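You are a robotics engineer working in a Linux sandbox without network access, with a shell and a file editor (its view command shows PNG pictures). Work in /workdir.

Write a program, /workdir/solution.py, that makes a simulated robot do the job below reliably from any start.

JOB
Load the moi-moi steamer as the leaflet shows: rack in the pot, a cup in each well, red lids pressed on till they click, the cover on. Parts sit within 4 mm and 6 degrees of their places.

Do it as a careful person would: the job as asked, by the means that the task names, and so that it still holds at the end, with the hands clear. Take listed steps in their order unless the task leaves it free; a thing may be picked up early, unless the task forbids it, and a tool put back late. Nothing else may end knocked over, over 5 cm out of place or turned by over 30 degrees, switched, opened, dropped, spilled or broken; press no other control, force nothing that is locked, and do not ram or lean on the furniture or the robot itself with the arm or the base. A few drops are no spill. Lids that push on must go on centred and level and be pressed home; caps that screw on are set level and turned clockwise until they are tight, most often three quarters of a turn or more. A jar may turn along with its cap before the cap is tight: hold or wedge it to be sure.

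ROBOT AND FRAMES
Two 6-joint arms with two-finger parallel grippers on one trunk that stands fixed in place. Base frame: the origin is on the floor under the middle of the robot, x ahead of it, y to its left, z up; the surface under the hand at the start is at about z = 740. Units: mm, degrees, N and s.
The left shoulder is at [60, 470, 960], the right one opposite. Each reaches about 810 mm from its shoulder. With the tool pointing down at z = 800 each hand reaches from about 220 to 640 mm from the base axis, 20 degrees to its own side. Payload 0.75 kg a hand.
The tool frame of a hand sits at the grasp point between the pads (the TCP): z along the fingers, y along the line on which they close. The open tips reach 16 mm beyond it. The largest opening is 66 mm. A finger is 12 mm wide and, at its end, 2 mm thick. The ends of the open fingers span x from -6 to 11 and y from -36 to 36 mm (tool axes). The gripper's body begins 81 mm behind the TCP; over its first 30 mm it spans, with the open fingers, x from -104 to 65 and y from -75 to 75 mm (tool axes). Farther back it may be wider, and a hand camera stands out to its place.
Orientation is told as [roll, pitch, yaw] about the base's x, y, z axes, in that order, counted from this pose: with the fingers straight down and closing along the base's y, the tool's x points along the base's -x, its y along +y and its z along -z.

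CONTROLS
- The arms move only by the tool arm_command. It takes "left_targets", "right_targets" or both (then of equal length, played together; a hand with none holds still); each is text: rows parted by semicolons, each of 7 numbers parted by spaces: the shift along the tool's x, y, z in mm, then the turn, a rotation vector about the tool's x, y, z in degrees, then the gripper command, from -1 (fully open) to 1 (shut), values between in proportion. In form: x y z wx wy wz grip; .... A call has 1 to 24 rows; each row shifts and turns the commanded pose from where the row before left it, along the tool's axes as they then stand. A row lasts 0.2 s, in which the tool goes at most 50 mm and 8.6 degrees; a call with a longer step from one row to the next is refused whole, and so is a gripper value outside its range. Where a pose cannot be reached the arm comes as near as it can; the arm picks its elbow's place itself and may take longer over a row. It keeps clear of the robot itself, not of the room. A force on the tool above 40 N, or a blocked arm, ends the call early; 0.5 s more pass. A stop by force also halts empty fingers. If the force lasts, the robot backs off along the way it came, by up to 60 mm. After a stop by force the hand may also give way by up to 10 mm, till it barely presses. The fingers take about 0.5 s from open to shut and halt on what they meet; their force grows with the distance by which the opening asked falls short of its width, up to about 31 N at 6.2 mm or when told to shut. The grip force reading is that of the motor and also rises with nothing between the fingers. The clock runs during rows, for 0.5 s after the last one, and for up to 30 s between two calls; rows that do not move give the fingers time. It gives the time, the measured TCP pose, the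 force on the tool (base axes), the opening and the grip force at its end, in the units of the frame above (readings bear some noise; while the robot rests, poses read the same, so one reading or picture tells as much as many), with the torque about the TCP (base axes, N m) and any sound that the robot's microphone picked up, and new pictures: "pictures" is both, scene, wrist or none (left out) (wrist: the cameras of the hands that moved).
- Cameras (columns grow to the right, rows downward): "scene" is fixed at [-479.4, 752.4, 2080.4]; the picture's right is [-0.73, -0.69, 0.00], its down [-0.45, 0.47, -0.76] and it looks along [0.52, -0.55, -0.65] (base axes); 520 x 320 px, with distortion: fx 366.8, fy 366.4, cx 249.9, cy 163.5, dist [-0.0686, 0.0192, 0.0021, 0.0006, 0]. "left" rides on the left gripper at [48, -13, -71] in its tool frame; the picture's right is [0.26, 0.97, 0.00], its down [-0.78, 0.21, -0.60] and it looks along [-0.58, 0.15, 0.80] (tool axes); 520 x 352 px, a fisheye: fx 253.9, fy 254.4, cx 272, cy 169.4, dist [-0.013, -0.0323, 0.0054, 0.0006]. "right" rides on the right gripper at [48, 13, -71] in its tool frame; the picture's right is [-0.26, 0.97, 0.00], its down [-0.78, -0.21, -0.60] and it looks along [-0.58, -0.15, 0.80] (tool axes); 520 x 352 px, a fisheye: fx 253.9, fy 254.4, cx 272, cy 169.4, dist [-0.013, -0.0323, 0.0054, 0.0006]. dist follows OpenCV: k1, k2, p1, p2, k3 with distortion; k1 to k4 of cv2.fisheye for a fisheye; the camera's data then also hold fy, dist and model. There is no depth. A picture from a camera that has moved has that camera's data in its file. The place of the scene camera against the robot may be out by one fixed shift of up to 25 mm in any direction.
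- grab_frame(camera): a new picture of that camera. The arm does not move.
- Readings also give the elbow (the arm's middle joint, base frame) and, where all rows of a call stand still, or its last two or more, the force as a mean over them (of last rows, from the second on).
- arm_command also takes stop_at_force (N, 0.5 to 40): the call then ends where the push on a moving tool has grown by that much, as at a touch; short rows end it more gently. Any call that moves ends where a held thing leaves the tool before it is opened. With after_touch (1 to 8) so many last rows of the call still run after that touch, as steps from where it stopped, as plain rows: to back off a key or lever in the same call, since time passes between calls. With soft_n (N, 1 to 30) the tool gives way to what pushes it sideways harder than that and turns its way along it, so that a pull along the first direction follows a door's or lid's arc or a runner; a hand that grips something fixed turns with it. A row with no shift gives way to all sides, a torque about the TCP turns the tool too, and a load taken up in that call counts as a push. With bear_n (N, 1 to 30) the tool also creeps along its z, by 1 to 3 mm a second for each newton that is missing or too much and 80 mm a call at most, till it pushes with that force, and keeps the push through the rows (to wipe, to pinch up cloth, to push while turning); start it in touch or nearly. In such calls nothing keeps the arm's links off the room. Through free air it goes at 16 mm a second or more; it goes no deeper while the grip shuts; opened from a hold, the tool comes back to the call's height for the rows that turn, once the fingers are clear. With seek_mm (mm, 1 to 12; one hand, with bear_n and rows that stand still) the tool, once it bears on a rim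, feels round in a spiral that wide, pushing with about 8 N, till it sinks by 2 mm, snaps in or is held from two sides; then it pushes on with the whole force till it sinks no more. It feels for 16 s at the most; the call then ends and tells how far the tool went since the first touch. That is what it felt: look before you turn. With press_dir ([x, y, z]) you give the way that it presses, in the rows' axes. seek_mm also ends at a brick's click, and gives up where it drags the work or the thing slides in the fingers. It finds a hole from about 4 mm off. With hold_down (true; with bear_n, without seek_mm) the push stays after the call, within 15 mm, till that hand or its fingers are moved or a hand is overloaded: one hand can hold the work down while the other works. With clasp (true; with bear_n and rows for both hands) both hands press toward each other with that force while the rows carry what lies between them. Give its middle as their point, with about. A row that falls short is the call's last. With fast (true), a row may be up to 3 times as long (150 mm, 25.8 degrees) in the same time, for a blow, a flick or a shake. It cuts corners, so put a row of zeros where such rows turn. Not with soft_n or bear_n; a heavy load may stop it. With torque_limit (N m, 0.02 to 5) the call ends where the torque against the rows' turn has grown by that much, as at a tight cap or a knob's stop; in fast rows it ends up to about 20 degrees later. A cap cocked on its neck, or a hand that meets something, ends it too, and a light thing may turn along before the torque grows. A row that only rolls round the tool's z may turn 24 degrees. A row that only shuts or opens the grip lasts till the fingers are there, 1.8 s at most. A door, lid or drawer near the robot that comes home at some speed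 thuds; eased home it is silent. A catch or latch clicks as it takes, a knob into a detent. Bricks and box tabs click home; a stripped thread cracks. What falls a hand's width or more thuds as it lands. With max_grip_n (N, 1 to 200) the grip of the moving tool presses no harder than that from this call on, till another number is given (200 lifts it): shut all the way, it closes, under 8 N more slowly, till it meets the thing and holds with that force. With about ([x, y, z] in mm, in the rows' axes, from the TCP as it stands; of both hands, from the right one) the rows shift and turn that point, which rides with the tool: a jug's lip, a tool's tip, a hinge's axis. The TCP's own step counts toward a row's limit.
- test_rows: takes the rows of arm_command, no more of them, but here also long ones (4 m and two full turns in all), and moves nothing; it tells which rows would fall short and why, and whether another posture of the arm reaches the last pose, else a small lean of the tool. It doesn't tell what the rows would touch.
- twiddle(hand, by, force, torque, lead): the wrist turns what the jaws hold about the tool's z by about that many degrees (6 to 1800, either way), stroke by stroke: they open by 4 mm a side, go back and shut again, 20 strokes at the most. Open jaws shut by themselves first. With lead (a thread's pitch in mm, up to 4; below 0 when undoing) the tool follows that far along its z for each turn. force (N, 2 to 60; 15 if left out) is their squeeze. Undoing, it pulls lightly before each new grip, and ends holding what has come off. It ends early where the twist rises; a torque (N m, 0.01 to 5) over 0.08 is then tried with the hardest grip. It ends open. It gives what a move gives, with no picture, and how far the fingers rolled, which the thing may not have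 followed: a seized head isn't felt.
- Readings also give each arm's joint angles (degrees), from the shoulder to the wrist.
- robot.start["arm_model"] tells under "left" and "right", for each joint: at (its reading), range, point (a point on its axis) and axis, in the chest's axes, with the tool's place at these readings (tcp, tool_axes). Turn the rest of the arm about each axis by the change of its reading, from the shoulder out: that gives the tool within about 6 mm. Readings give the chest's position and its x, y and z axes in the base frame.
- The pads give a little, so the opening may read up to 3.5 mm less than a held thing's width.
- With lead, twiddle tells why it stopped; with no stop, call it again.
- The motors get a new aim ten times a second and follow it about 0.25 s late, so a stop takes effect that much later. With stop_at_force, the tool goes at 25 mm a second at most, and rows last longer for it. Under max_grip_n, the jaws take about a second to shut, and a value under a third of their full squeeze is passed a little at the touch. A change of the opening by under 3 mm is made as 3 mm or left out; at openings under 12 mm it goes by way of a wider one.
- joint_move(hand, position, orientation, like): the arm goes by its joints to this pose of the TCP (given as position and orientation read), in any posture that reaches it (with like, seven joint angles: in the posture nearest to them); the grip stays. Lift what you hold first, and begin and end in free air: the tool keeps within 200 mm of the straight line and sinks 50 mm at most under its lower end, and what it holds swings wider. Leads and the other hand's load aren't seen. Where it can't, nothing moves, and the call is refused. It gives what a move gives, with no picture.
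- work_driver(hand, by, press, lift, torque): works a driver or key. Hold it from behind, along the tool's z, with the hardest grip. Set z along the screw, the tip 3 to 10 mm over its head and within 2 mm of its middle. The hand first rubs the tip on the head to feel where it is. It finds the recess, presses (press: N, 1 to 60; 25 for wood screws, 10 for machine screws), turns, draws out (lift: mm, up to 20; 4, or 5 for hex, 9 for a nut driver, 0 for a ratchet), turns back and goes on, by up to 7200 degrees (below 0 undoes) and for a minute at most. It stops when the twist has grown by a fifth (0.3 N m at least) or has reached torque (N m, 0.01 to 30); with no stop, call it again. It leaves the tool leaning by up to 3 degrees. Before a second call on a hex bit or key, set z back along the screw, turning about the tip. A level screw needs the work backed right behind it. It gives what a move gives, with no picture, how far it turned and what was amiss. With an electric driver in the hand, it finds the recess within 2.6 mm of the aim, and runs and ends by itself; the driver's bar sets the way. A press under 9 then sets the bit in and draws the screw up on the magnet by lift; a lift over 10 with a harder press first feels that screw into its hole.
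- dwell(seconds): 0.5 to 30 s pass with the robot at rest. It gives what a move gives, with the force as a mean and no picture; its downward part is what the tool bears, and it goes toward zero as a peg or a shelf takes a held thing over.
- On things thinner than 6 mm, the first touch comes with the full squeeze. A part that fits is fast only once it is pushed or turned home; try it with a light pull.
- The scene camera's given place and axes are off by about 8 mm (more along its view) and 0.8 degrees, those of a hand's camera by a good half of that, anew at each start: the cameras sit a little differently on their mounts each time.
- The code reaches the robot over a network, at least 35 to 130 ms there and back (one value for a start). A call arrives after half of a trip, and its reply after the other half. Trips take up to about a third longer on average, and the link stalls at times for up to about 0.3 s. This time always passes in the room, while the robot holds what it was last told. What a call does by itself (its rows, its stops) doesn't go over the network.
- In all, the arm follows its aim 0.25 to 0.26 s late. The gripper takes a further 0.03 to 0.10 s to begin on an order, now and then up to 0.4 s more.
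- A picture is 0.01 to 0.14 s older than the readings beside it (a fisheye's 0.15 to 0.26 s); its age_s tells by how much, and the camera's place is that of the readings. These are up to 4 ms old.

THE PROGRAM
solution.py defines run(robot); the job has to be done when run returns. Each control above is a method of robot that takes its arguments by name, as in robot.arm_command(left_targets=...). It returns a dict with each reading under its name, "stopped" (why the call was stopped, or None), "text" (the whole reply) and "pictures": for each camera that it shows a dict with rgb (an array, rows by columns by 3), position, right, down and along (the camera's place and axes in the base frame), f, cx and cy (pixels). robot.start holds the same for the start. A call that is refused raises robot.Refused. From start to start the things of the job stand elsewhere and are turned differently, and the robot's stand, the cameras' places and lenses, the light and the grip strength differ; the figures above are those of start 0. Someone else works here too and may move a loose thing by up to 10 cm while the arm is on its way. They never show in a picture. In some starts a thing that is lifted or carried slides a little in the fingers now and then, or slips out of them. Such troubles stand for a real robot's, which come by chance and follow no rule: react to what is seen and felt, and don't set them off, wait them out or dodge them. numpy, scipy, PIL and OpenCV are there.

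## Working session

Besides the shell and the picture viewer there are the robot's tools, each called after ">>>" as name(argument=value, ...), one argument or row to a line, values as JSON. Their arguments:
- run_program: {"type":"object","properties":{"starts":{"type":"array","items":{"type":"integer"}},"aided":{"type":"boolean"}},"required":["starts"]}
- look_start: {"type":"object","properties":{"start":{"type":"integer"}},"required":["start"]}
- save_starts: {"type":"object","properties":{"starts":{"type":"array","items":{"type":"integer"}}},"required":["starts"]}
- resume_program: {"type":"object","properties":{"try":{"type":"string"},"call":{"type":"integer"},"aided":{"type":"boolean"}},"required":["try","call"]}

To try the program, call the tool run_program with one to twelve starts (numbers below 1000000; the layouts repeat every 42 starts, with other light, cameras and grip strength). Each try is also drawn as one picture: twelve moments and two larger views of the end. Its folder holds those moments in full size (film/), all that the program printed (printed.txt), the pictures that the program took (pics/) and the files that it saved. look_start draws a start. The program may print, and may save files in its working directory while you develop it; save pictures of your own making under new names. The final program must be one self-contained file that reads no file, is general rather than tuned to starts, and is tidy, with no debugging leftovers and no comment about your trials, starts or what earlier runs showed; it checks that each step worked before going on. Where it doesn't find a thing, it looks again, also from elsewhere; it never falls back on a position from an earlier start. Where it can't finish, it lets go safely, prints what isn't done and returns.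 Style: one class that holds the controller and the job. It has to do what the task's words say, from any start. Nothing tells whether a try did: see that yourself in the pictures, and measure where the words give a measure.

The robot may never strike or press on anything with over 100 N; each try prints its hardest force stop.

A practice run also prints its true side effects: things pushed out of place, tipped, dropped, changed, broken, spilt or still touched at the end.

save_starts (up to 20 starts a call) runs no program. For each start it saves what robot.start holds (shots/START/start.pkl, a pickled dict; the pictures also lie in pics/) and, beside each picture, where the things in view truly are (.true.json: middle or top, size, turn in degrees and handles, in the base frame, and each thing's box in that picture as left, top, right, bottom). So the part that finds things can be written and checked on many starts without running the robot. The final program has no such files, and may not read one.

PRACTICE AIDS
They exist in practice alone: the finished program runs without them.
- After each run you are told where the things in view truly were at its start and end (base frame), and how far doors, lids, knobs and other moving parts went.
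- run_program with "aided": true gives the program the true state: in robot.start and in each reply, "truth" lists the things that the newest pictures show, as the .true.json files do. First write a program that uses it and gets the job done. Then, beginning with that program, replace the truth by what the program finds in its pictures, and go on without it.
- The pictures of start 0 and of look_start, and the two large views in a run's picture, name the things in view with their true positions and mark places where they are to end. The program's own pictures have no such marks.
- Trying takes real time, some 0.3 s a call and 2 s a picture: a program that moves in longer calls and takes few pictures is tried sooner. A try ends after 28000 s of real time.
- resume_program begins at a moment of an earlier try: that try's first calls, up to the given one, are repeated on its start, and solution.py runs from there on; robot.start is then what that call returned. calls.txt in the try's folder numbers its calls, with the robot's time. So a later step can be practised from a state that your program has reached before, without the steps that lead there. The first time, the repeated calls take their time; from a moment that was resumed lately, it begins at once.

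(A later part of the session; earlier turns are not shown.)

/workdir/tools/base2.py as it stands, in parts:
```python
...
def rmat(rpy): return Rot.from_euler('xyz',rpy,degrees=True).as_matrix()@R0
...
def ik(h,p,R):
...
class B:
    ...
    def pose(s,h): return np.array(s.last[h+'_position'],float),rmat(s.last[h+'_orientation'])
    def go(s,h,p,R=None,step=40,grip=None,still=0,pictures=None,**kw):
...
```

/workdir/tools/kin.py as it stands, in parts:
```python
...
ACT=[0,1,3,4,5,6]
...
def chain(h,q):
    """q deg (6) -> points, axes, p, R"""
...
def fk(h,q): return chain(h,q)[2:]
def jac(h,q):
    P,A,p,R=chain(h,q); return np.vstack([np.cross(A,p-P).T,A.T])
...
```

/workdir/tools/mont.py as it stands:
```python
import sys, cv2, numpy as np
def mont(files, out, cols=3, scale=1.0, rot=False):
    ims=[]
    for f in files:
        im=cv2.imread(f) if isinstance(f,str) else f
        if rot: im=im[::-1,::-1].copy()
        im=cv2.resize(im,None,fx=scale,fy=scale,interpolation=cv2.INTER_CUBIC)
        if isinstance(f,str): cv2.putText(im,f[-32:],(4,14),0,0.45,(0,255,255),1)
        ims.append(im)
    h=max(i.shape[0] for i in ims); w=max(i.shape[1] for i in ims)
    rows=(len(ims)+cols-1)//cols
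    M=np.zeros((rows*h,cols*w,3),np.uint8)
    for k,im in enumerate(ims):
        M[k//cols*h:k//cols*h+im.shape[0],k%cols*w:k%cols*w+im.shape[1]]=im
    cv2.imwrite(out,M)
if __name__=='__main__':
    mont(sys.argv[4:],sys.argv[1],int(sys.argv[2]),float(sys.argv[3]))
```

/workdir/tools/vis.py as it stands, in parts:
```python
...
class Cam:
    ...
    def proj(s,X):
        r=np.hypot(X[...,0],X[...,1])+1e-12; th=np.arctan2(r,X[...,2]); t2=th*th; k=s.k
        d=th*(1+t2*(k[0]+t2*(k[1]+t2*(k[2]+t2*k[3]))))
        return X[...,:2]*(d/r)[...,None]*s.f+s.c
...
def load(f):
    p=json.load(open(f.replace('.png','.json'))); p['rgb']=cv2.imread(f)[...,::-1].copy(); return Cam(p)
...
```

>>> run_program(
  starts=[2],
  aided=true,
)

```text
start 2: the program ran to its end; ended at 31 s after 15 calls; force stops 0; side effects: none; picture: runs/006_start2/film.png
truly, at the start (base frame, mm): steamer pot middle [551.0, 3.0, 790.0], turned -5.0 degrees; steamer rack middle [590.0, 255.0, 782.0], turned -90.0 degrees; moi-moi cup middle [417.0, 243.0, 765.0], turned 55.0 degrees; moi-moi cup middle [300.0, 152.0, 765.0], turned -140.0 degrees; moi-moi cup middle [479.0, 485.0, 765.0], turned -45.0 degrees; moi-moi cup middle [299.0, 290.0, 765.0], turned 75.0 degrees; moi-moi cup middle [562.0, 409.0, 765.0], turned 173.0 degrees; steamer cover middle [553.0, -263.0, 760.0], turned -94.0 degrees; red cup lid middle [363.0, -305.0, 746.0], turned 83.0 degrees; red cup lid middle [339.0, -393.0, 746.0], turned -118.0 degrees; red cup lid middle [290.0, 12.0, 746.0], turned -12.0 degrees; red cup lid middle [312.0, -482.0, 746.0], turned 109.0 degrees; red cup lid middle [449.0, -441.0, 746.0], turned 15.0 degrees
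truly, at the end (base frame, mm): steamer pot middle [591.0, -28.0, 790.0], turned -6.0 degrees; steamer rack middle [590.0, 255.0, 782.0], turned -90.0 degrees; moi-moi cup middle [417.0, 243.0, 765.0], turned 55.0 degrees; moi-moi cup middle [300.0, 152.0, 765.0], turned -140.0 degrees; moi-moi cup middle [479.0, 485.0, 765.0], turned -45.0 degrees; moi-moi cup middle [299.0, 290.0, 765.0], turned 75.0 degrees; moi-moi cup middle [562.0, 409.0, 765.0], turned 173.0 degrees; steamer cover middle [553.0, -263.0, 760.0], turned -94.0 degrees; red cup lid middle [363.0, -305.0, 746.0], turned 83.0 degrees; red cup lid middle [339.0, -393.0, 746.0], turned -118.0 degrees; red cup lid middle [290.0, 12.0, 746.0], turned -12.0 degrees; red cup lid middle [312.0, -482.0, 746.0], turned 109.0 degrees; red cup lid middle [449.0, -441.0, 746.0], turned 15.0 degrees
above [441.3, 21.7, 920.9] [-0.1, -7.9, -100.0] [-8.9, 9.3, 0.0] 40.2 0.1 [([551.0, 3.0, 790.0], -5.0, 0)]
down [444.5, 18.6, 846.6] [0.6, -8.4, -99.9] [3.7, -4.0, 11.0] 39.4 0.1 [([591.0, -28.0, 790.0], -6.0, 0)]
grip [445.6, 19.9, 841.4] [0.4, -8.2, -99.7] [-1.8, 1.1, 2.6] 0.0 22.1 [([591.0, -28.0, 790.0], -6.0, 0)]
pull [423.6, 22.8, 825.1] [-1.0, -7.1, -99.8] [10.8, -10.4, -1.6] 0.0 22.7 [([591.0, -28.0, 790.0], -6.0, 0)]
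pull [404.4, 23.6, 826.2] [-0.9, -7.3, -99.8] [5.5, -7.0, -1.8] 0.0 22.7 [([591.0, -28.0, 790.0], -6.0, 0)]
pull [385.3, 23.8, 825.7] [-0.9, -7.3, -99.9] [8.2, -9.9, -2.1] 0.0 22.5 [([591.0, -28.0, 790.0], -6.0, 0)]
pull [358.8, 22.9, 827.4] [-0.8, -7.4, -100.0] [6.6, -8.8, -3.1] 0.0 22.4 [([591.0, -28.0, 790.0], -6.0, 0)]
lift [357.3, 24.9, 834.7] [-1.1, -7.1, -99.9] [2.1, -0.2, -4.0] 0.0 22.7 [([591.0, -28.0, 790.0], -6.0, 0)]
lift [356.9, 25.4, 848.0] [-1.2, -7.0, -99.9] [0.9, -1.0, -4.5] 0.0 22.8 [([591.0, -28.0, 790.0], -6.0, 0)]
lift [357.4, 24.8, 868.5] [-1.3, -6.9, -99.9] [0.4, -0.3, -4.3] 0.0 22.4 [([591.0, -28.0, 790.0], -6.0, 0)]
lift [360.6, 20.8, 864.4] [0.1, -8.1, -99.8] [0.6, 0.1, 1.6] 0.0 22.3 [([591.0, -28.0, 790.0], -6.0, 0)]
lift [361.2, 19.5, 842.7] [0.4, -8.4, -99.6] [1.3, -0.5, 2.1] 0.0 22.3 [([591.0, -28.0, 790.0], -6.0, 0)]
open [361.2, 21.1, 838.1] [0.2, -7.9, -99.9] [-5.5, 6.9, 1.2] 40.2 0.1 [([591.0, -28.0, 790.0], -6.0, 0)]
up [360.6, 21.8, 936.4] [-1.1, -6.8, -100.2] [0.3, 0.3, -4.2] 40.2 0.0 [([591.0, -28.0, 790.0], -6.0, 0)]
```

View /workdir/view/a.png

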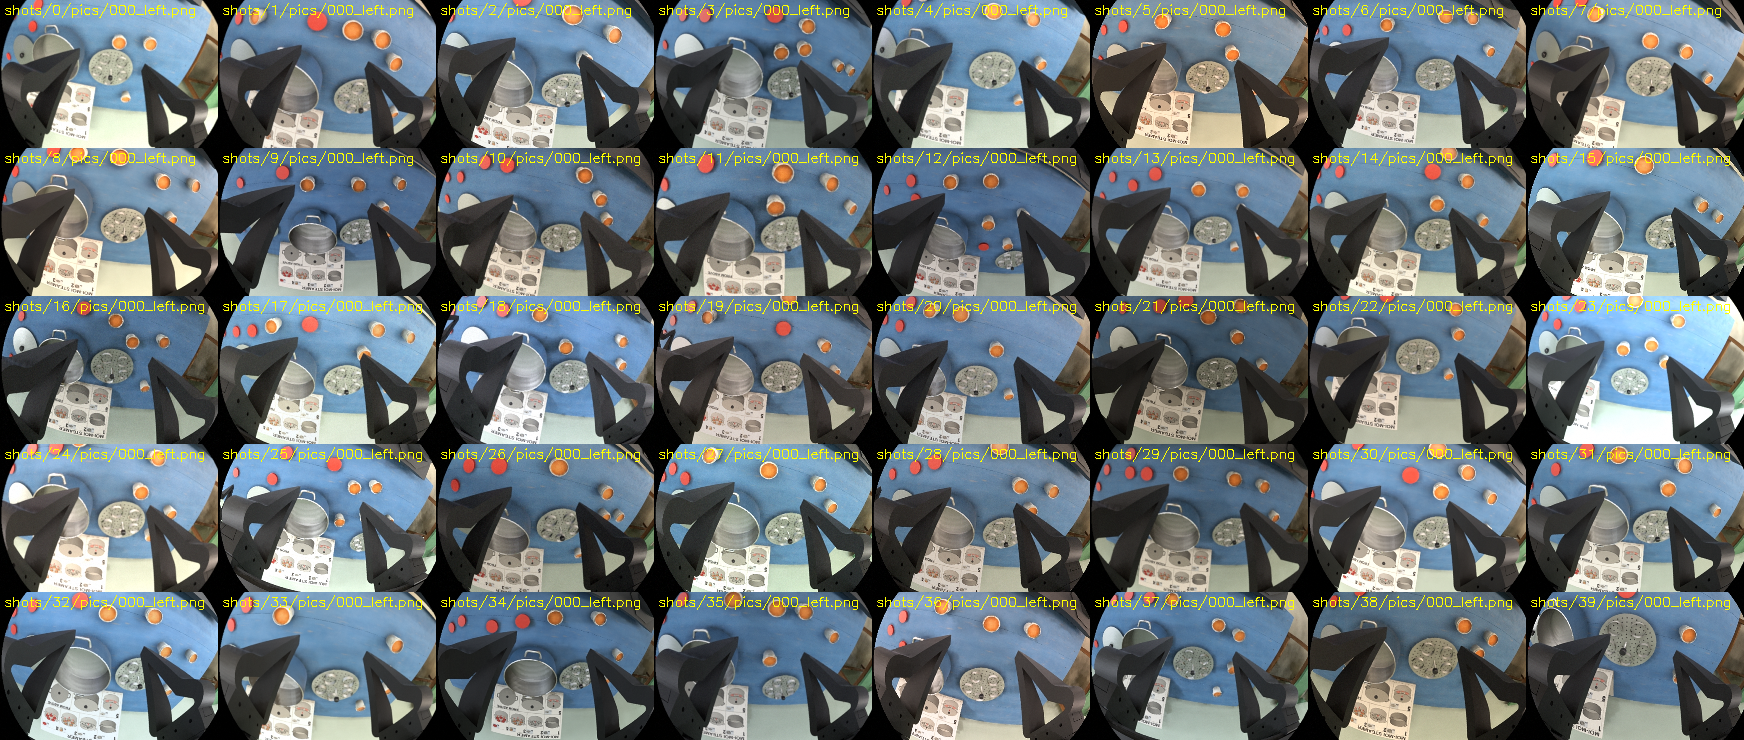

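View /workdir/view/b.png

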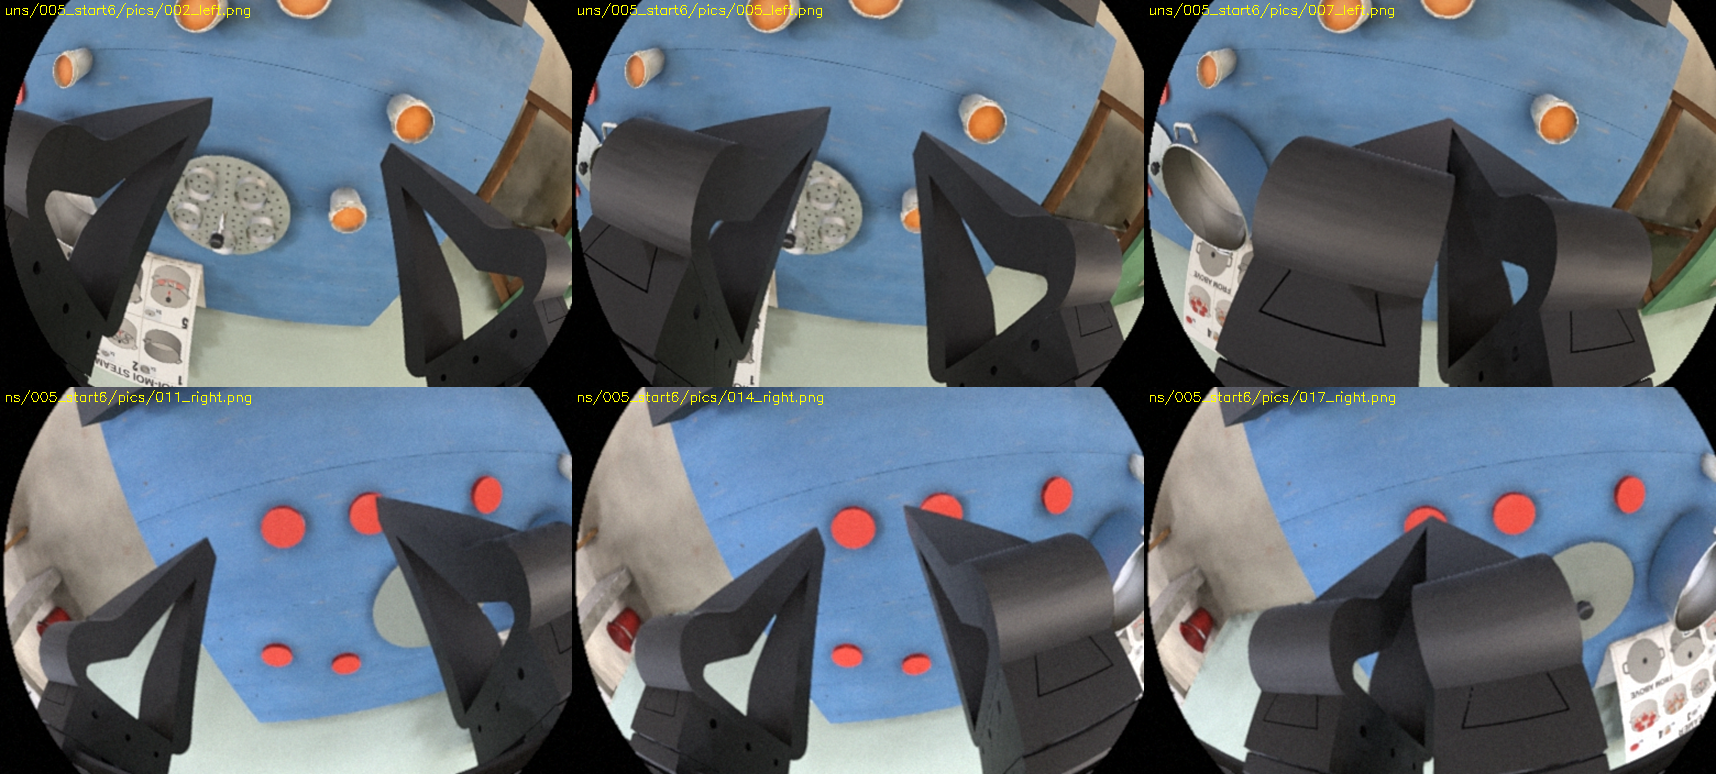

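```bash
cd /workdir; ls runs/006_start2/pics/*left.png | head -5; python3 tools/mont.py view/a.png 3 1 $(ls runs/006_start2/pics/*left.png | head -4 | tail -3)
```

```text
runs/006_start2/pics/000_left.png
runs/006_start2/pics/002_left.png
runs/006_start2/pics/004_left.png
runs/006_start2/pics/005_left.png
runs/006_start2/pics/006_left.png
```

View /workdir/view/a.png

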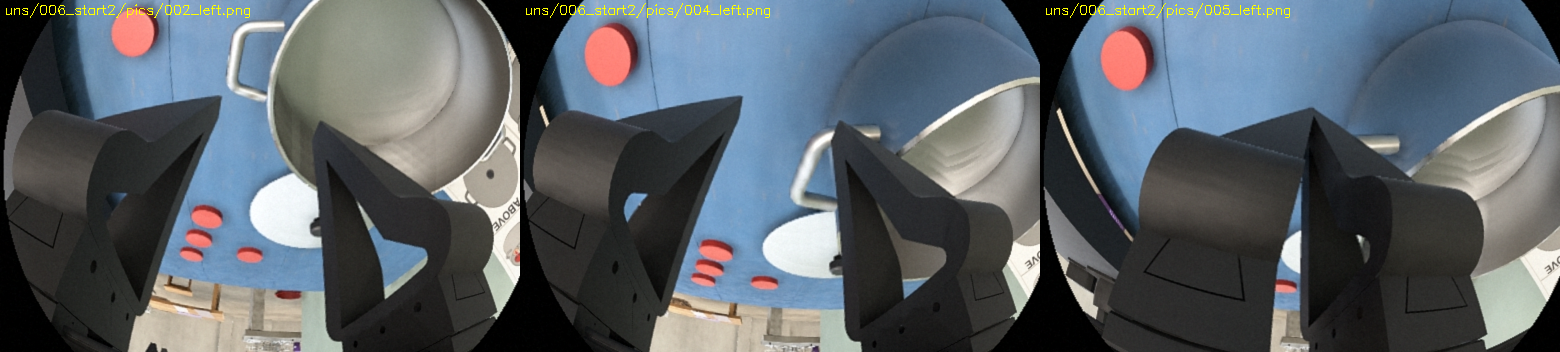

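```bash
cd /workdir; cp tools/base2.py solution.py; cat >> solution.py <<'E'
def run(robot):
    b=B(robot)
    def potc(r): return np.array([t for t in r['truth'] if t['name']=='steamer pot'][0]['centre'])
    c=potc(robot.start)
    h='left'
    b.go('right',[300,-400,1000],[0,0,0])
    def pr(t):
        r=b.last; print(t,r['left_position'],r['left_orientation'],r['left_ft_force'],r['left_grip_width'],r['left_gripper_force'],[(t['centre'],t['yaw'],t['tilt']) for t in r.get('truth',[]) if t['name']=='steamer pot'])
    for k in range(3):
        a=np.radians(152); g=c[:2]+110*np.array([np.cos(a),np.sin(a)])
        b.go(h,[*g,920],Rot.from_rotvec([-6,-8,0],degrees=True).as_matrix()@rmat([0,0,-118]),grip=-.2,still=2,pictures='wrist'); pr('above')
        b.go(h,[*g,870],step=15,still=2,pictures='wrist'); pr('down')
        if np.linalg.norm(potc(b.last)-c)<3: break
        c=potc(b.last)
    b.go(h,[*g,832],step=15,still=2,pictures='wrist'); pr('down')
    b.go(h,[*g,832],grip=1,still=5,pictures='wrist'); pr('grip')
    for d in (20,50,80,110):
        b.go(h,[g[0]-d,g[1],832],step=5,still=2,pictures='wrist'); pr('pull')
    for dz in (15,40,0):
        b.go(h,[g[0]-110,g[1],832+dz],step=5,still=2,pictures='wrist'); pr('lift')
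    b.go(h,[g[0]-105,g[1],832],grip=-.2,still=5); pr('open')
    b.go(h,[g[0]-105,g[1],950],step=15,still=2,pictures='wrist'); pr('up')
E
```

```text
(no output)
```

>>> run_program(
  starts=[26],
  aided=true,
)

```text
start 26: the program ran to its end; ended at 32 s after 14 calls; force stops 0; side effects: none; picture: runs/007_start26/film.png
truly, at the start (base frame, mm): steamer pot middle [609.0, 41.0, 790.0], turned 0.0 degrees; steamer rack middle [589.0, 280.0, 782.0], turned 1.0 degrees; moi-moi cup middle [369.0, 389.0, 765.0], turned -152.0 degrees; moi-moi cup middle [335.0, 193.0, 765.0], turned 76.0 degrees; moi-moi cup middle [774.0, 459.0, 765.0], turned 175.0 degrees; moi-moi cup middle [475.0, 447.0, 765.0], turned -104.0 degrees; moi-moi cup middle [457.0, 539.0, 765.0], turned -158.0 degrees; steamer cover middle [645.0, -210.0, 760.0], turned -90.0 degrees; red cup lid middle [369.0, -118.0, 746.0], turned 46.0 degrees; red cup lid middle [452.0, -210.0, 746.0], turned -98.0 degrees; red cup lid middle [369.0, 10.0, 746.0], turned -78.0 degrees; red cup lid middle [419.0, -472.0, 746.0], turned 52.0 degrees; red cup lid middle [624.0, -460.0, 746.0], turned -10.0 degrees
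truly, at the end (base frame, mm): steamer pot middle [500.0, 44.0, 790.0], turned -2.0 degrees; steamer rack middle [589.0, 280.0, 782.0], turned 1.0 degrees; moi-moi cup middle [335.0, 193.0, 765.0], turned 76.0 degrees; moi-moi cup middle [774.0, 459.0, 765.0], turned 175.0 degrees; moi-moi cup middle [475.0, 447.0, 765.0], turned -104.0 degrees; moi-moi cup middle [457.0, 539.0, 765.0], turned -158.0 degrees; steamer cover middle [645.0, -210.0, 760.0], turned -90.0 degrees; red cup lid middle [369.0, -118.0, 746.0], turned 46.0 degrees; red cup lid middle [452.0, -210.0, 746.0], turned -98.0 degrees; red cup lid middle [363.0, 10.0, 746.0], turned -75.0 degrees; red cup lid middle [419.0, -472.0, 746.0], turned 52.0 degrees; red cup lid middle [624.0, -460.0, 746.0], turned -10.0 degrees
above [510.1, 91.4, 919.8] [9.4, -1.7, -118.2] [-11.0, 8.4, -2.1] 40.0 0.0 [([609.0, 41.0, 790.0], 0.0, 0)]
down [511.0, 90.3, 873.7] [9.9, -1.8, -118.3] [-2.2, 1.9, 3.0] 40.0 0.1 [([609.0, 41.0, 790.0], 0.0, 0)]
down [512.1, 89.3, 836.9] [10.1, -1.9, -118.4] [0.6, -0.9, 2.6] 40.0 0.1 [([609.0, 41.0, 790.0], 0.0, 0)]
grip [511.7, 89.8, 835.9] [9.9, -1.9, -118.0] [1.4, -0.9, 4.8] 5.3 32.9 [([611.0, 39.0, 790.0], 0.0, 0)]
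pull [502.0, 95.7, 836.1] [10.7, -1.9, -117.7] [12.7, -8.1, 4.3] 5.5 33.3 [([600.0, 43.0, 790.0], -2.0, 0)]
pull [477.2, 102.1, 836.1] [10.8, -1.6, -116.8] [12.2, -6.1, 4.4] 5.5 33.2 [([576.0, 51.0, 790.0], -1.0, 0)]
pull [448.8, 101.9, 836.1] [10.8, -1.6, -116.6] [11.5, -4.7, 4.2] 5.5 32.7 [([549.0, 51.0, 790.0], -1.0, 0)]
pull [416.6, 100.7, 835.7] [10.4, -1.5, -116.6] [10.8, -5.1, 4.6] 5.5 32.6 [([516.0, 49.0, 790.0], -1.0, 0)]
lift [406.5, 101.2, 835.9] [8.5, -1.2, -116.8] [7.9, -4.6, -7.7] 5.0 32.9 [([507.0, 51.0, 790.0], -1.0, 0)]
lift [397.3, 103.6, 844.6] [6.4, -0.6, -117.1] [3.2, -1.4, -13.7] 5.0 33.2 [([496.0, 54.0, 794.0], -1.0, 2)]
lift [401.4, 95.8, 835.9] [9.1, -1.6, -117.5] [0.0, 1.7, 9.9] 5.0 33.4 [([500.0, 44.0, 790.0], -2.0, 0)]
open [404.4, 93.5, 833.3] [9.8, -1.5, -117.8] [-6.3, 6.2, 1.2] 39.1 0.1 [([500.0, 44.0, 790.0], -2.0, 0)]
up [404.3, 94.7, 938.6] [8.5, -0.9, -117.7] [-0.1, 0.2, -3.8] 39.1 0.1 [([500.0, 44.0, 790.0], -2.0, 0)]
```

```bash
cd /workdir; python3 - <<'E'
import sys; sys.path.insert(0,'tools')
from vis import *
from mont import mont
import glob
f=sorted(glob.glob('runs/005_start6/pics/*_left.png'))
ims=[]
for g,x0 in((f[1],90),(f[1],310),(f[3],130),(f[5],200)):
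    im=cv2.imread(g)[70:230,x0:x0+150]; im=(255*(im/255.)**.55).astype(np.uint8); ims.append(im)
mont(ims,'view/a.png',4,2.8)
L=pickle.load(open('runs/005_start6/log.pkl','rb'))
print([ (l['rep']['left_grip_width'],l['rep']['right_grip_width']) for l in L[:14]])
c=load(f[1]); 
mR=np.array([[.26,.97,0],[-.78,.21,-.6],[-.58,.15,.8]]).T
for P in [(6,-33,16),(-6,-33,16),(6,33,16),(-6,33,16)]: print(P,c.proj((np.array(P)-[48,-13,-71]-np.array([-4,2.5,-3]))@mR))
from kin import *
for h in['left','right']:
    Rs=[];ts=[]
    for s in range(40):
        st=pickle.load(open(f'shots/{s}/start.pkl','rb')); c=Cam(st['pictures'][h]); p,R=fk(h,np.array(st['arm_model'][h]['at'])[ACT]); R2=rmat(st[h+'_orientation'])
        Rs.append(R2.T@c.R); ts.append(R2.T@(c.t-st[h+'_position']))
    r=Rot.from_matrix(Rs).mean(); print(h,r.as_matrix().T.round(4),np.mean(ts,0),np.std(ts,0),r.as_euler('ZXZ',degrees=True))
E
```

```text
[(66.0, 66.0), (66.0, 66.0), (50.1, 66.0), (33.0, 66.0), (17.0, 66.0), (0.0, 66.0), (66.0, 66.0), (66.0, 66.0), (66.0, 66.0), (66.0, 50.1), (66.0, 33.0), (66.0, 16.0), (66.0, 0.0), (66.0, 66.0)]
(6, -33, 16) [189.41174888  93.487379  ]
(-6, -33, 16) [186.27629686 120.75018237]
(6, 33, 16) [350.24142651 132.46447239]
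(-6, 33, 16) [339.17768143 155.87806159]
left [[ 2.559e-01  9.667e-01 -2.000e-04]
 [-7.759e-01  2.053e-01 -5.965e-01]
 [-5.766e-01  1.528e-01  8.026e-01]] [ 48.05605813 -12.89534613 -70.94379082] [0.93149024 0.91009645 0.37639058] [-104.84191895   36.61825356 -179.98236949]
right [[-0.256   0.9667 -0.    ]
 [-0.7758 -0.2055 -0.5966]
 [-0.5767 -0.1527  0.8026]] [ 47.96781416  12.6808819  -69.81285227] [0.44424126 0.42459185 0.33625513] [ -75.16685251   36.62483377 -179.99713817]
```

View /workdir/view/a.png

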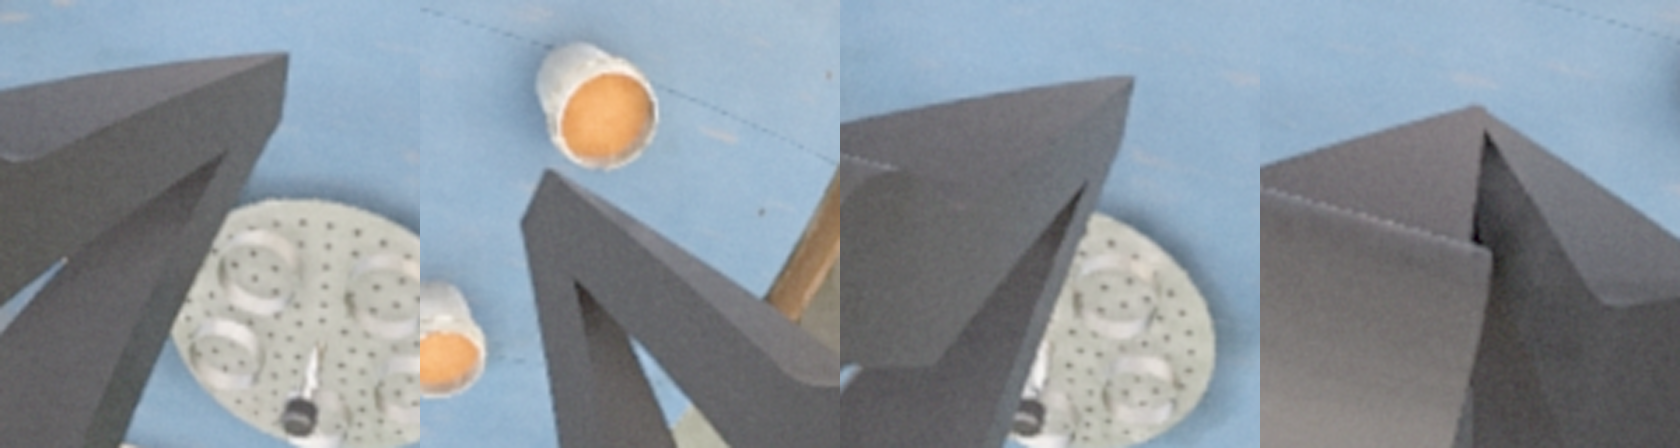

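```bash
cd /workdir; cat > tools/fing.py <<'E'
import sys; sys.path.insert(0,'tools')
from vis import *
from kin import *
np.set_printoptions(suppress=True,linewidth=160,precision=2)
def mount(h):
    s=-1 if h=='left' else 1
    return np.array([48,12.8*s,-70.5]), Rot.from_euler('ZXZ',[-90+14.84*s,36.62,180],degrees=True).as_matrix()
def samp(ch,uv): return ndi.map_coordinates(ch,[uv[...,1],uv[...,0]],order=1,mode='nearest')
def search(ch,uv,n,L):
    s=np.arange(-L-1.5,L+1.51,.5); t=np.stack([-n[:,1],n[:,0]],1)
    pr=sum(samp(ch,uv[:,None]+k*t[:,None]+s[None,:,None]*n[:,None]) for k in(-1,0,1))/3
    d=ndi.gaussian_filter1d(pr,1.5,axis=1,order=1)[:,2:-2]*2; s=s[2:-2]
    i=np.clip(d.argmax(1),1,len(s)-2); r=np.arange(len(uv)); a,b,c=d[r,i-1],d[r,i],d[r,i+1]
    ok=(b>=a)&(b>=c); o=s[i]+.25*(a-c)/np.minimum(a-2*b+c,-1e-9)
    return o,b*ok
def model(g,w):
    xa,xb,t,dx1,dy1,dx3,dy3,z1,t2=g; P=[];T=[]
    for sg in(-1,1):
        A=np.array([xa,sg*(w/2+t),16+z1]); B=np.array([xb,sg*(w/2+t2),16])
        d1=np.array([dx1,sg*dy1,-1]); d3=np.array([dx3,sg*dy3,-1])
        for s in np.linspace(3,28,12): P.append(A+s*d1); T.append(-d1*sg)
        A2=np.array([xa,sg*(w/2+t2),16])
        for s in np.linspace(.2,.8,6): P.append(A2+s*(B-A2)); T.append((B-A2)/12*sg)
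        for s in np.linspace(3,45,14): P.append(B+s*d3); T.append(d3*sg)
    return np.array(P),np.array(T)
def view(c,h,m,P,T):
    t,R=mount(h); R=Rot.from_rotvec(m[3:],degrees=True).as_matrix()@R
    uv=c.proj((P-t-m[:3])@R); d=c.proj((P+.1*T-t-m[:3])@R)-uv; d/=np.linalg.norm(d,axis=1)[:,None]
    return uv,np.stack([-d[:,1],d[:,0]],1)
if __name__=='__main__':
    D=[]; cams={}
    for s in range(40):
        st=pickle.load(open(f'shots/{s}/start.pkl','rb'))
        for h in['left','right']: D.append(dict(c=Cam(st['pictures'][h]),h=h,w=66,k=cams.setdefault((s,h),len(cams))))
    for s in(2,6,7):
        for l in pickle.load(open(f'runs/005_start{s}/log.pkl','rb'))[:14]:
            for h,p in l['rep']['pictures'].items():
                w=l['rep'][h+'_grip_width']
                if 30<w: D.append(dict(c=Cam(p),h=h,w=w,k=cams[(s,h)]))
    g=np.array([6,-6,1,.2,.5,-.2,0,0,0.]); M=np.zeros((len(cams),6))
    for d in D:
        d['ch']=np.log(d['c'].rgb[...,2].astype(np.float32)+15)
    d=D[12]; P,T=model(g,66); uv,n=view(d['c'],d['h'],np.array([-4,2.5,-3,0,0,0]),P,T)
    print(search(d['ch'],uv,n,20)[0])
    def coarse(d):
        ch=cv2.GaussianBlur(d['ch'],(0,0),1.5); P,T=model(g,d['w']); t,R=mount(d['h']); _,n=view(d['c'],d['h'],np.zeros(6),P,T)
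        G=np.stack(np.meshgrid(np.arange(-12,12.1,1),np.arange(-12,12.1,1),np.arange(-12,12.1,2)),-1).reshape(-1,3)
        uv=d['c'].proj((P[None]-t-G[:,None])@R); sc=np.clip(samp(ch,uv+3*n)-samp(ch,uv-3*n),-.5,.5).mean(1)
        return G[sc.argmax()]
    M[D[12]['k']]=[-4,2.5,-3,0,0,0]
    def refine(DD,Ls):
      global g,M
      for L in Ls:
        for d in DD:
            P,T=model(g,d['w']); uv,n=view(d['c'],d['h'],M[d['k']],P,T); o,s=search(d['ch'],uv,n,L); d['e']=uv+o[:,None]*n; d['n']=n; d['ok']=s>.08
        for it in range(3):
            N=9+M.size; A=np.zeros((N,N)); b=np.zeros(N); rr=[]
            for d in DD:
                def f(x): P,T=model(x[:9],d['w']); return ((view(d['c'],d['h'],x[9:],P,T)[0]-d['e'])*d['n']).sum(1)[d['ok']]
                x=np.r_[g,M[d['k']]]; r=f(x); J=np.array([(f(x+1e-4*e)-r)/1e-4 for e in np.eye(15)]).T; w=1/(1+(r/max(.5,L/6))**2)/.5**2
                ix=np.r_[0:9,9+6*d['k']:15+6*d['k']]; A[np.ix_(ix,ix)]+=J.T@(w[:,None]*J); b[ix]+=J.T@(w*r); rr+=list(r)
            sig=np.r_[[1,1,1,1,1,1,.001,1,.3],np.tile([3,3,3,.3,.3,.3],len(M))]; x=np.r_[g-[6,-6,1,.2,.5,-.2,0,0,0],M.ravel()]
            dx=-np.linalg.solve(A+np.diag(sig**-2.),b+x/sig**2); g=g+dx[:9]; M=M+dx[9:].reshape(-1,6)
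        print(L,g,np.median(np.abs(rr)))
    refine([d for d in D if d['k']==D[12]['k']],[25,12,6,3])
    for d in D[:80]: M[d['k'],:3]=coarse(d)
    refine(D,[8,5,3,2])
    print(g.round(4).tolist()); print('mean',M[0::2].mean(0),M[1::2].mean(0),'std',M.std(0),'max',abs(M).max(0))
    for s in(0,2,6,7): print(s,M[cams[(s,'left')]],M[cams[(s,'right')]])
    pickle.dump({k:M[i] for k,i in cams.items()},open('mounts.pkl','wb'))
E
python3 tools/fing.py
```

```text
[ 5.81  5.99  6.01  6.09  6.22  6.41  6.35  6.45  6.55  6.6   6.67  6.81  3.25  3.31  3.45  2.99  2.39  0.8  -1.77 -2.05 -2.66 -2.81 -3.3  -3.64 -3.99 -4.51
 -5.34 -5.68 -6.32 -6.36 -0.61 -7.99  4.32  3.38  5.37  5.44  5.39  5.34  5.31  5.34  5.11  5.23  5.29  5.31 -2.8  -2.87 -2.88 -2.71 -3.25 -5.82 -7.55 -7.5
 -7.66 -7.64 -7.54 -7.89 -8.21 -8.31 -8.4  -8.32 -8.3  -8.46 -8.33 -8.6 ]
25 [ 5.4  -4.81  0.8   0.27  0.24 -0.16  0.    1.42  1.71] 0.2866238328691937
12 [ 5.53 -4.99  1.74  0.26  0.27 -0.16  0.   -0.08  1.4 ] 0.29621799560232265
6 [ 5.54 -4.97  1.69  0.25  0.3  -0.16  0.    0.02  1.19] 0.24772455692973577
3 [ 5.53 -4.9   1.42  0.24  0.33 -0.16  0.   -0.04  0.82] 0.20093094859886557
8 [ 6.17 -3.16  0.72  0.25  0.3  -0.23  0.03  3.15  0.74] 0.16034180707140044
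5 [ 6.78 -3.42  0.95  0.25  0.3  -0.22  0.03  0.44  0.86] 0.16315885589897555
3 [ 7.15 -3.35  0.56  0.25  0.3  -0.21  0.02 -0.07  0.81] 0.15682044473858414
2 [ 7.26 -3.22  0.36  0.24  0.31 -0.21  0.02  0.01  0.72] 0.15493014275250666
[7.2568, -3.2229, 0.355, 0.2434, 0.3069, -0.2109, 0.02, 0.0129, 0.718]
mean [-0.89  2.49 -2.61  0.69 -0.03 -0.01] [-0.02 -1.69 -2.79 -0.8  -0.03 -0.02] std [3.48 3.12 4.56 0.8  0.24 0.25] max [ 9.    8.26 12.3   1.25  0.74  0.74]
0 [ 5.62  1.41 -5.46  0.6   0.47 -0.42] [-8.31 -4.02  4.96 -0.58 -0.74  0.37]
2 [-2.87  4.31 -7.42  0.87 -0.19 -0.19] [-3.34 -2.59 -0.53 -0.63 -0.13 -0.49]
6 [-4.65  3.02 -5.4   1.25  0.04 -0.23] [ 0.24  1.2  -8.58 -0.83 -0.03 -0.46]
7 [ 3.69 -0.12 -6.27  1.25  0.5  -0.02] [ 0.12 -3.81 -4.58 -0.96  0.57  0.12]
```

```bash
cd /workdir; python3 - <<'E'
import cv2,numpy as np
np.set_printoptions(linewidth=200)
im=cv2.imread('runs/003_start0/pics/029_right.png')[...,::-1]
print(im[80:86,186:204].mean(0).T.round()); print(im[80:86,300:316].mean(0).T.round())
im=cv2.imread('runs/005_start6/pics/002_left.png')[...,::-1]
print(im[180,340:358].T); print(im[100,184:200].T)
im=cv2.imread('runs/003_start0/pics/018_left.png')[...,::-1]
print(im[200,332:350].T)
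E
sed -i "s/d\['ch'\]=np.log(d\['c'\].rgb\[...,2\].astype(np.float32)+15)/d['ch']=d['c'].rgb[...,2].astype(np.float32); d['ch']\/=np.median(d['ch'][:120,100:420])/; s/s>.08/s>.05/; /print(search/d" tools/fing.py; sed -i "s/refine(D,\[8,5,3,2\])/refine(D,[8,5,3,2,2])/" tools/fing.py; python3 tools/fing.py | tail -8
```

```text
[[ 78.  77.  74.  71.  68.  68.  68.  75. 100. 143. 182. 206. 214. 216. 216. 216. 216. 216.]
 [105. 102.  98.  95.  92.  90.  87.  82.  79.  78.  75.  72.  70.  69.  69.  69.  69.  69.]
 [129. 126. 122. 117. 113. 111. 108. 101.  93.  84.  71.  60.  54.  53.  53.  53.  52.  53.]]
[[215. 216. 216. 216. 215. 216. 217. 216. 212. 193. 160. 118.  89.  82.  81.  82.]
 [ 70.  70.  71.  71.  70.  71.  72.  72.  75.  78.  87.  93.  97. 103. 105. 106.]
 [ 52.  53.  53.  52.  53.  54.  54.  55.  60.  71.  90. 106. 117. 125. 128. 129.]]
[[ 97  98  98  98 102 101  98  96 101 100  93  73  50  46  49  47  47  44]
 [128 130 133 135 138 136 133 129 133 133 120  92  57  47  51  48  47  44]
 [158 160 163 167 170 167 164 160 166 162 145 109  70  54  55  51  50  48]]
[[ 56  56  54  55  56  52  48  56  80 104 104 100 100 100  98  98]
 [ 56  55  55  57  57  55  53  69 103 135 137 135 134 134 135 132]
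 [ 59  59  57  60  61  58  58  81 125 167 174 171 169 171 171 169]]
[[ 89  90  89  90  89  91  91  88  70  48  34  33  36  36  37  37  38  36]
 [129 129 128 128 126 129 127 118  92  59  37  32  33  31  33  33  33  33]
 [161 159 160 161 158 159 156 146 112  69  40  30  30  27  31  31  31  31]]
2 [ 7.51 -3.26 -0.15  0.24  0.32 -0.21  0.02 -0.11  0.62] 0.14626585149749266
2 [ 7.54 -3.19 -0.22  0.24  0.32 -0.21  0.02 -0.02  0.57] 0.14452789185281534
[7.5408, -3.1884, -0.2199, 0.2377, 0.3213, -0.2114, 0.0201, -0.0214, 0.5691]
mean [-0.93  2.56 -2.51  0.7  -0.03  0.01] [-0.05 -1.76 -2.7  -0.81 -0.04 -0.03] std [3.47 3.18 4.56 0.8  0.24 0.24] max [ 8.89  8.32 12.23  1.28  0.71  0.68]
0 [ 5.67  1.69 -5.64  0.66  0.44 -0.32] [-8.34 -4.13  5.03 -0.61 -0.71  0.33]
2 [-2.95  4.33 -7.32  0.87 -0.15 -0.19] [-3.36 -2.72 -0.55 -0.67 -0.12 -0.51]
6 [-4.75  3.08 -5.33  1.26  0.1  -0.23] [ 0.21  1.1  -8.61 -0.83 -0.02 -0.48]
7 [ 3.67  0.01 -6.34  1.28  0.48  0.02] [ 0.03 -3.82 -4.51 -0.96  0.59  0.14]
```

```bash
cd /workdir; python3 - <<'E'
s=open('tools/fing.py').read()
s=s.replace("def model(g,w):\n    xa,xb,t,dx1,dy1,dx3,dy3,z1,t2=g; P=[];T=[]\n    for sg in(-1,1):\n","def model(g,w,h):\n    P=[];T=[]\n    for sg in(-1,1):\n        xa,xb,t,dx1,dy1,dx3,dy3,z1,t2=g[:9]+g[9:]*sg*(1 if h=='right' else -1)\n")
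s=s.replace("model(g,66)","model(g,66,'left')").replace("model(g,d['w'])","model(g,d['w'],d['h'])").replace("model(x[:9],d['w'])","model(x[:18],d['w'],d['h'])")
s=s.replace("g=np.array([6,-6,1,.2,.5,-.2,0,0,0.])","g=np.array([7.5,-3.2,0,.24,.32,-.21,0,0,0.5]+[0]*9)").replace("N=9+","N=18+").replace("x[9:],P,T","x[18:],P,T").replace("np.eye(15)","np.eye(24)").replace("np.r_[0:9,9+6*d['k']:15+6*d['k']]","np.r_[0:18,18+6*d['k']:24+6*d['k']]")
s=s.replace("[1,1,1,1,1,1,.001,1,.3]","[1,1,1,1,1,1,.1,1,.5]+[.02,.02,.5,.1,.1,.1,.1,.02,.02]").replace("g-[6,-6,1,.2,.5,-.2,0,0,0]","g-np.array([8,-3,1,.2,.3,-.2,0,0,0]+[0]*9)").replace("dx[:9]","dx[:18]").replace("dx[9:]","dx[18:]")
s=s.replace("    refine([d for d in D if d['k']==D[12]['k']],[25,12,6,3])\n","")
open('tools/fing.py','w').write(s)
E
python3 tools/fing.py | tail -8
```

```text
2 [ 8.04 -1.85  1.45  0.2   0.44 -0.37  0.1   0.19 -0.12  0.01 -0.01  0.22  0.   -0.01  0.   -0.    0.    0.  ] 0.07482720296143829
2 [ 8.03 -1.85  1.44  0.2   0.44 -0.37  0.1   0.2  -0.12  0.01 -0.01  0.22  0.   -0.01  0.   -0.    0.    0.  ] 0.07452561171280699
[8.0349, -1.8499, 1.4443, 0.1973, 0.4418, -0.3687, 0.1038, 0.1998, -0.1218, 0.0051, -0.0074, 0.2224, 0.0001, -0.0072, 0.0017, -0.0031, 0.0012, 0.0032]
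mean [-0.58  1.43 -0.42 -0.06 -0.01 -0.  ] [ 0.32 -0.57 -0.56 -0.01 -0.01 -0.01] std [3.76 2.75 4.45 0.22 0.16 0.24] max [9.2  7.93 9.97 0.58 0.49 0.71]
0 [ 6.36  1.06 -3.35  0.12  0.35 -0.18] [-8.7  -2.95  6.66  0.18 -0.23  0.43]
2 [-2.46  3.14 -5.13  0.11 -0.28 -0.22] [-2.93 -1.14  1.82  0.38 -0.19 -0.43]
6 [-4.73  1.47 -3.29  0.29  0.25 -0.39] [ 0.72  3.25 -6.08  0.42 -0.15 -0.31]
7 [ 4.77 -1.95 -3.37  0.06  0.01 -0.09] [ 0.64 -2.08 -2.07  0.06  0.4   0.34]
```

```bash
cd /workdir; cat > tools/fr.py <<'E'
import sys; sys.path.insert(0,'tools')
from kin import *
np.set_printoptions(suppress=True,linewidth=160,precision=2)
def grav(h,q):
    P,A,p,R=chain(h,q); E=P[2];W=P[3];S=P[0]
    ms=[((S+E)/2,1.5,1),((E+W)/2,1.0,2),(W,.5,3),(W+R[:,2]*90,.8,5)]
    return np.array([sum(m*np.cross(c-P[j],[0,0,-9.81e-3])@A[j] for c,m,l in ms if l>=j) for j in range(6)])
for s in(2,6,7):
    L=[l for l in pickle.load(open(f'runs/005_start{s}/log.pkl','rb')) if l['h']=='left'][6:]
    E=[];T=[];G=[];Dq=[];last=None
    for l in L:
        r=l['rep']; q=np.array(r['left_joint angles'])[ACT]; J=jac('left',q); J[:3]/=1000
        if last is not None: E.append(l['qc']-q); T.append(-J.T@np.r_[r['left_ft_force'],r['left_moment']]); G.append(grav('left',q)); Dq.append(q-last)
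        last=q
    E,T,G,Dq=map(np.array,(E,T,G,Dq))
    print(s)
    for j in range(6):
        A=np.c_[T[:,j],G[:,j],np.ones(len(E))]; x=np.linalg.lstsq(A,E[:,j],rcond=None)[0]
        m=abs(Dq[:,j])>1; 
        print(' j',j+1,'deg/Nm %.2f  perG %.3f const %.2f rms %.2f'%(*x,(A@x-E[:,j]).std()),' G range',G[:,j].min().round(1),G[:,j].max().round(1),' tau+',np.sort(T[m&(Dq[:,j]>0),j]).round(2)[::2],'tau-',np.sort(T[m&(Dq[:,j]<0),j]).round(2)[::2])
E
python3 tools/fr.py
```

```text
2
 j 1 deg/Nm 0.02  perG 0.000 const 0.16 rms 0.17  G range 0.0 0.0  tau+ [-0.8  -0.02  0.12  0.31  0.63] tau- [-0.5  -0.26 -0.02]
 j 2 deg/Nm -0.39  perG -0.049 const 0.03 rms 0.56  G range 6.7 14.0  tau+ [-2.2  -1.56 -1.28 -0.8   1.45] tau- [-0.51 -0.45  0.52  0.84  1.5 ]
 j 3 deg/Nm 0.14  perG 0.045 const -0.13 rms 0.52  G range 4.4 5.3  tau+ [-1.83  1.43  1.85  3.34  3.44  3.72] tau- [-3.84 -3.56 -3.19 -2.63]
 j 4 deg/Nm -0.33  perG 0.745 const -0.76 rms 0.20  G range -0.1 0.3  tau+ [-0.23  0.11] tau- [0.21 0.28]
 j 5 deg/Nm -0.02  perG 1.425 const -0.00 rms 0.33  G range -0.0 0.2  tau+ [-3.09 -2.71 -2.21 -1.69] tau- [-1.63  0.58  0.94  2.79  3.32]
 j 6 deg/Nm 4.41  perG -0.000 const 0.22 rms 0.29  G range -0.0 0.0  tau+ [0.01 0.06 0.07 0.08 0.09] tau- [-0.13 -0.12 -0.1  -0.07 -0.04]
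6
 j 1 deg/Nm 0.51  perG 0.000 const 0.12 rms 0.32  G range 0.0 0.0  tau+ [-0.29  0.06  0.17  0.58] tau- [-0.66 -0.21 -0.07  0.4 ]
 j 2 deg/Nm 0.07  perG -0.075 const 0.24 rms 0.74  G range 4.8 12.7  tau+ [-1.66 -0.96 -0.54 -0.19  1.18] tau- [-0.4  -0.14 -0.07  0.05]
 j 3 deg/Nm 0.16  perG -0.117 const 0.68 rms 0.37  G range 4.2 5.3  tau+ [-0.26  1.27  1.92  2.01  2.45  2.65] tau- [-3.46 -2.84 -2.38 -2.18  1.8 ]
 j 4 deg/Nm -1.08  perG -1.177 const -0.70 rms 0.48  G range -0.1 0.3  tau+ [-0.39  0.11] tau- [0.17 0.21]
 j 5 deg/Nm 0.01  perG 0.661 const -0.18 rms 0.27  G range -0.0 0.2  tau+ [-2.32 -1.61 -1.27  1.23  2.3 ] tau- [-2.07 -0.49  0.63  0.77  1.53]
 j 6 deg/Nm 5.47  perG 0.000 const 0.51 rms 0.63  G range -0.0 0.0  tau+ [-0.03  0.03  0.06  0.08  0.09] tau- [-0.1  -0.08 -0.07 -0.06 -0.05 -0.01]
7
 j 1 deg/Nm 0.18  perG 0.000 const 0.09 rms 0.28  G range 0.0 0.0  tau+ [-0.23 -0.03  0.07  0.2   0.56] tau- [-0.7  -0.3   0.05]
 j 2 deg/Nm -0.01  perG -0.053 const 0.16 rms 0.66  G range 4.5 12.3  tau+ [-1.51 -0.83 -0.74 -0.36  1.54] tau- [-0.58 -0.24  0.18  0.32]
 j 3 deg/Nm 0.16  perG 0.042 const -0.06 rms 0.27  G range 4.2 5.3  tau+ [0.96 1.32 1.91 2.35 2.94 3.05] tau- [-3.86 -3.5  -2.86 -2.63 -1.64]
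 j 4 deg/Nm -0.02  perG 0.507 const -0.52 rms 0.26  G range -0.1 0.3  tau+ [-0.16 -0.05] tau- [0.09 0.21]
 j 5 deg/Nm 0.03  perG 1.112 const -0.16 rms 0.17  G range -0.0 0.2  tau+ [-2.69 -1.75 -1.62 -0.17  2.41] tau- [-2.18  0.15  0.42  0.83  1.48  2.52]
 j 6 deg/Nm 3.68  perG 0.000 const 0.24 rms 0.35  G range -0.0 0.0  tau+ [-0.06  0.02  0.07  0.08  0.11] tau- [-0.13 -0.08 -0.07 -0.06 -0.05]
```

```bash
cd /workdir; cp tools/base2.py solution.py; cat >> solution.py <<'E'
def run(robot):
    b=B(robot); rng=np.random.default_rng(1)
    def pic(h,p,R): b.go(h,p,R,still=2,pictures='wrist',step=30)
    b.go('right',[300,-400,1000],[0,0,0])
    h='left'; c=np.array([589,280,750.])
    for yaw,pt,d in[(0,0,190),(60,0,180),(0,-25,200),(-70,0,170),(-40,-20,170),(0,-10,130)]:
        R=rmat([0,pt,yaw]); ax=R@np.array([-.33,0,.94]); p=c-ax*(d+40)-R@[48,-13,-71]; p[2]=max(p[2],870)
        pic(h,p,R)
    b.go(h,[460,270,900],[0,-35,0]); pic(h,[460,270,800],[0,-38,0]); pic(h,[465,270,780],[0,-38,0]); b.go(h,[460,270,920],[0,-35,0])
    b.go(h,[700,459,900],[0,-38,0]); pic(h,[740,459,850],[0,-38,0]); pic(h,[725,459,800],[0,-38,0]); pic(h,[725,459,778],[0,-38,0])
    b.go(h,[600,459,900],[0,-20,0]); pic(h,[475,447,860],[0,0,0]); pic(h,[475,447,825],[0,0,0]); pic(h,[475,447,830],[0,-10,50]); pic(h,[475,447,850],[0,10,0])
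    b.go(h,[450,100,950],[0,-20,-20]); pic(h,[450,60,870],[0,-30,-20]); pic(h,[520,60,980],[0,-10,-20]); pic(h,[590,60,920],[0,-25,-30])
    b.go(h,[400,300,1000],[0,0,0])
    h='right'
    pic(h,[400,-300,950],[0,0,0]); pic(h,[400,-300,900],[0,0,60]); pic(h,[400,-300,900],[0,0,-60]); pic(h,[419,-472,810],[0,0,0]); pic(h,[419,-472,780],[0,0,0])
    b.go(h,[560,-460,850],[0,-38,0]); pic(h,[575,-460,778],[0,-38,0]); b.go(h,[560,-460,880],[0,-38,0])
    b.go(h,[545,-290,880],[0,-38,40]); pic(h,[545,-290,785],[0,-38,40]); pic(h,[600,-245,800],[0,-38,40]); pic(h,[620,-230,900],[0,-20,40]); pic(h,[540,-230,950],[0,-10,10])
    b.go(h,[300,-240,900],[0,0,0],grip=1); b.go(h,[300,-240,790],[0,0,0])
    for z in range(775,735,-5):
        b.go(h,[300,-240,z],step=5,still=1); print(z,b.last['right_position'],b.last['right_ft_force'])
    q0=ik(h,*b.pose(h)); J=jac(h,q0); K=np.array([80,80,80,20,20,20.])
    for f in(5,10,15,20,25,30,20,10,0):
        qc=q0+np.degrees(J[:3].T@[0,0,-f]/1000/K); b.go(h,*fk(h,qc),step=6,still=2)
        r=b.last; q=ik(h,*b.pose(h)); print(f,r['right_position'],r['right_orientation'],r['right_ft_force'],r['right_moment'],(qc-q).round(2),(J[:3].T@r['right_ft_force']/1000).round(2),r['stopped'])
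    b.go(h,[300,-240,850],[0,0,0]); print(b.last['right_position'],b.last['right_orientation'])
    pickle.dump(b.log,open('log.pkl','wb'))
E
```

```text
(no output)
```

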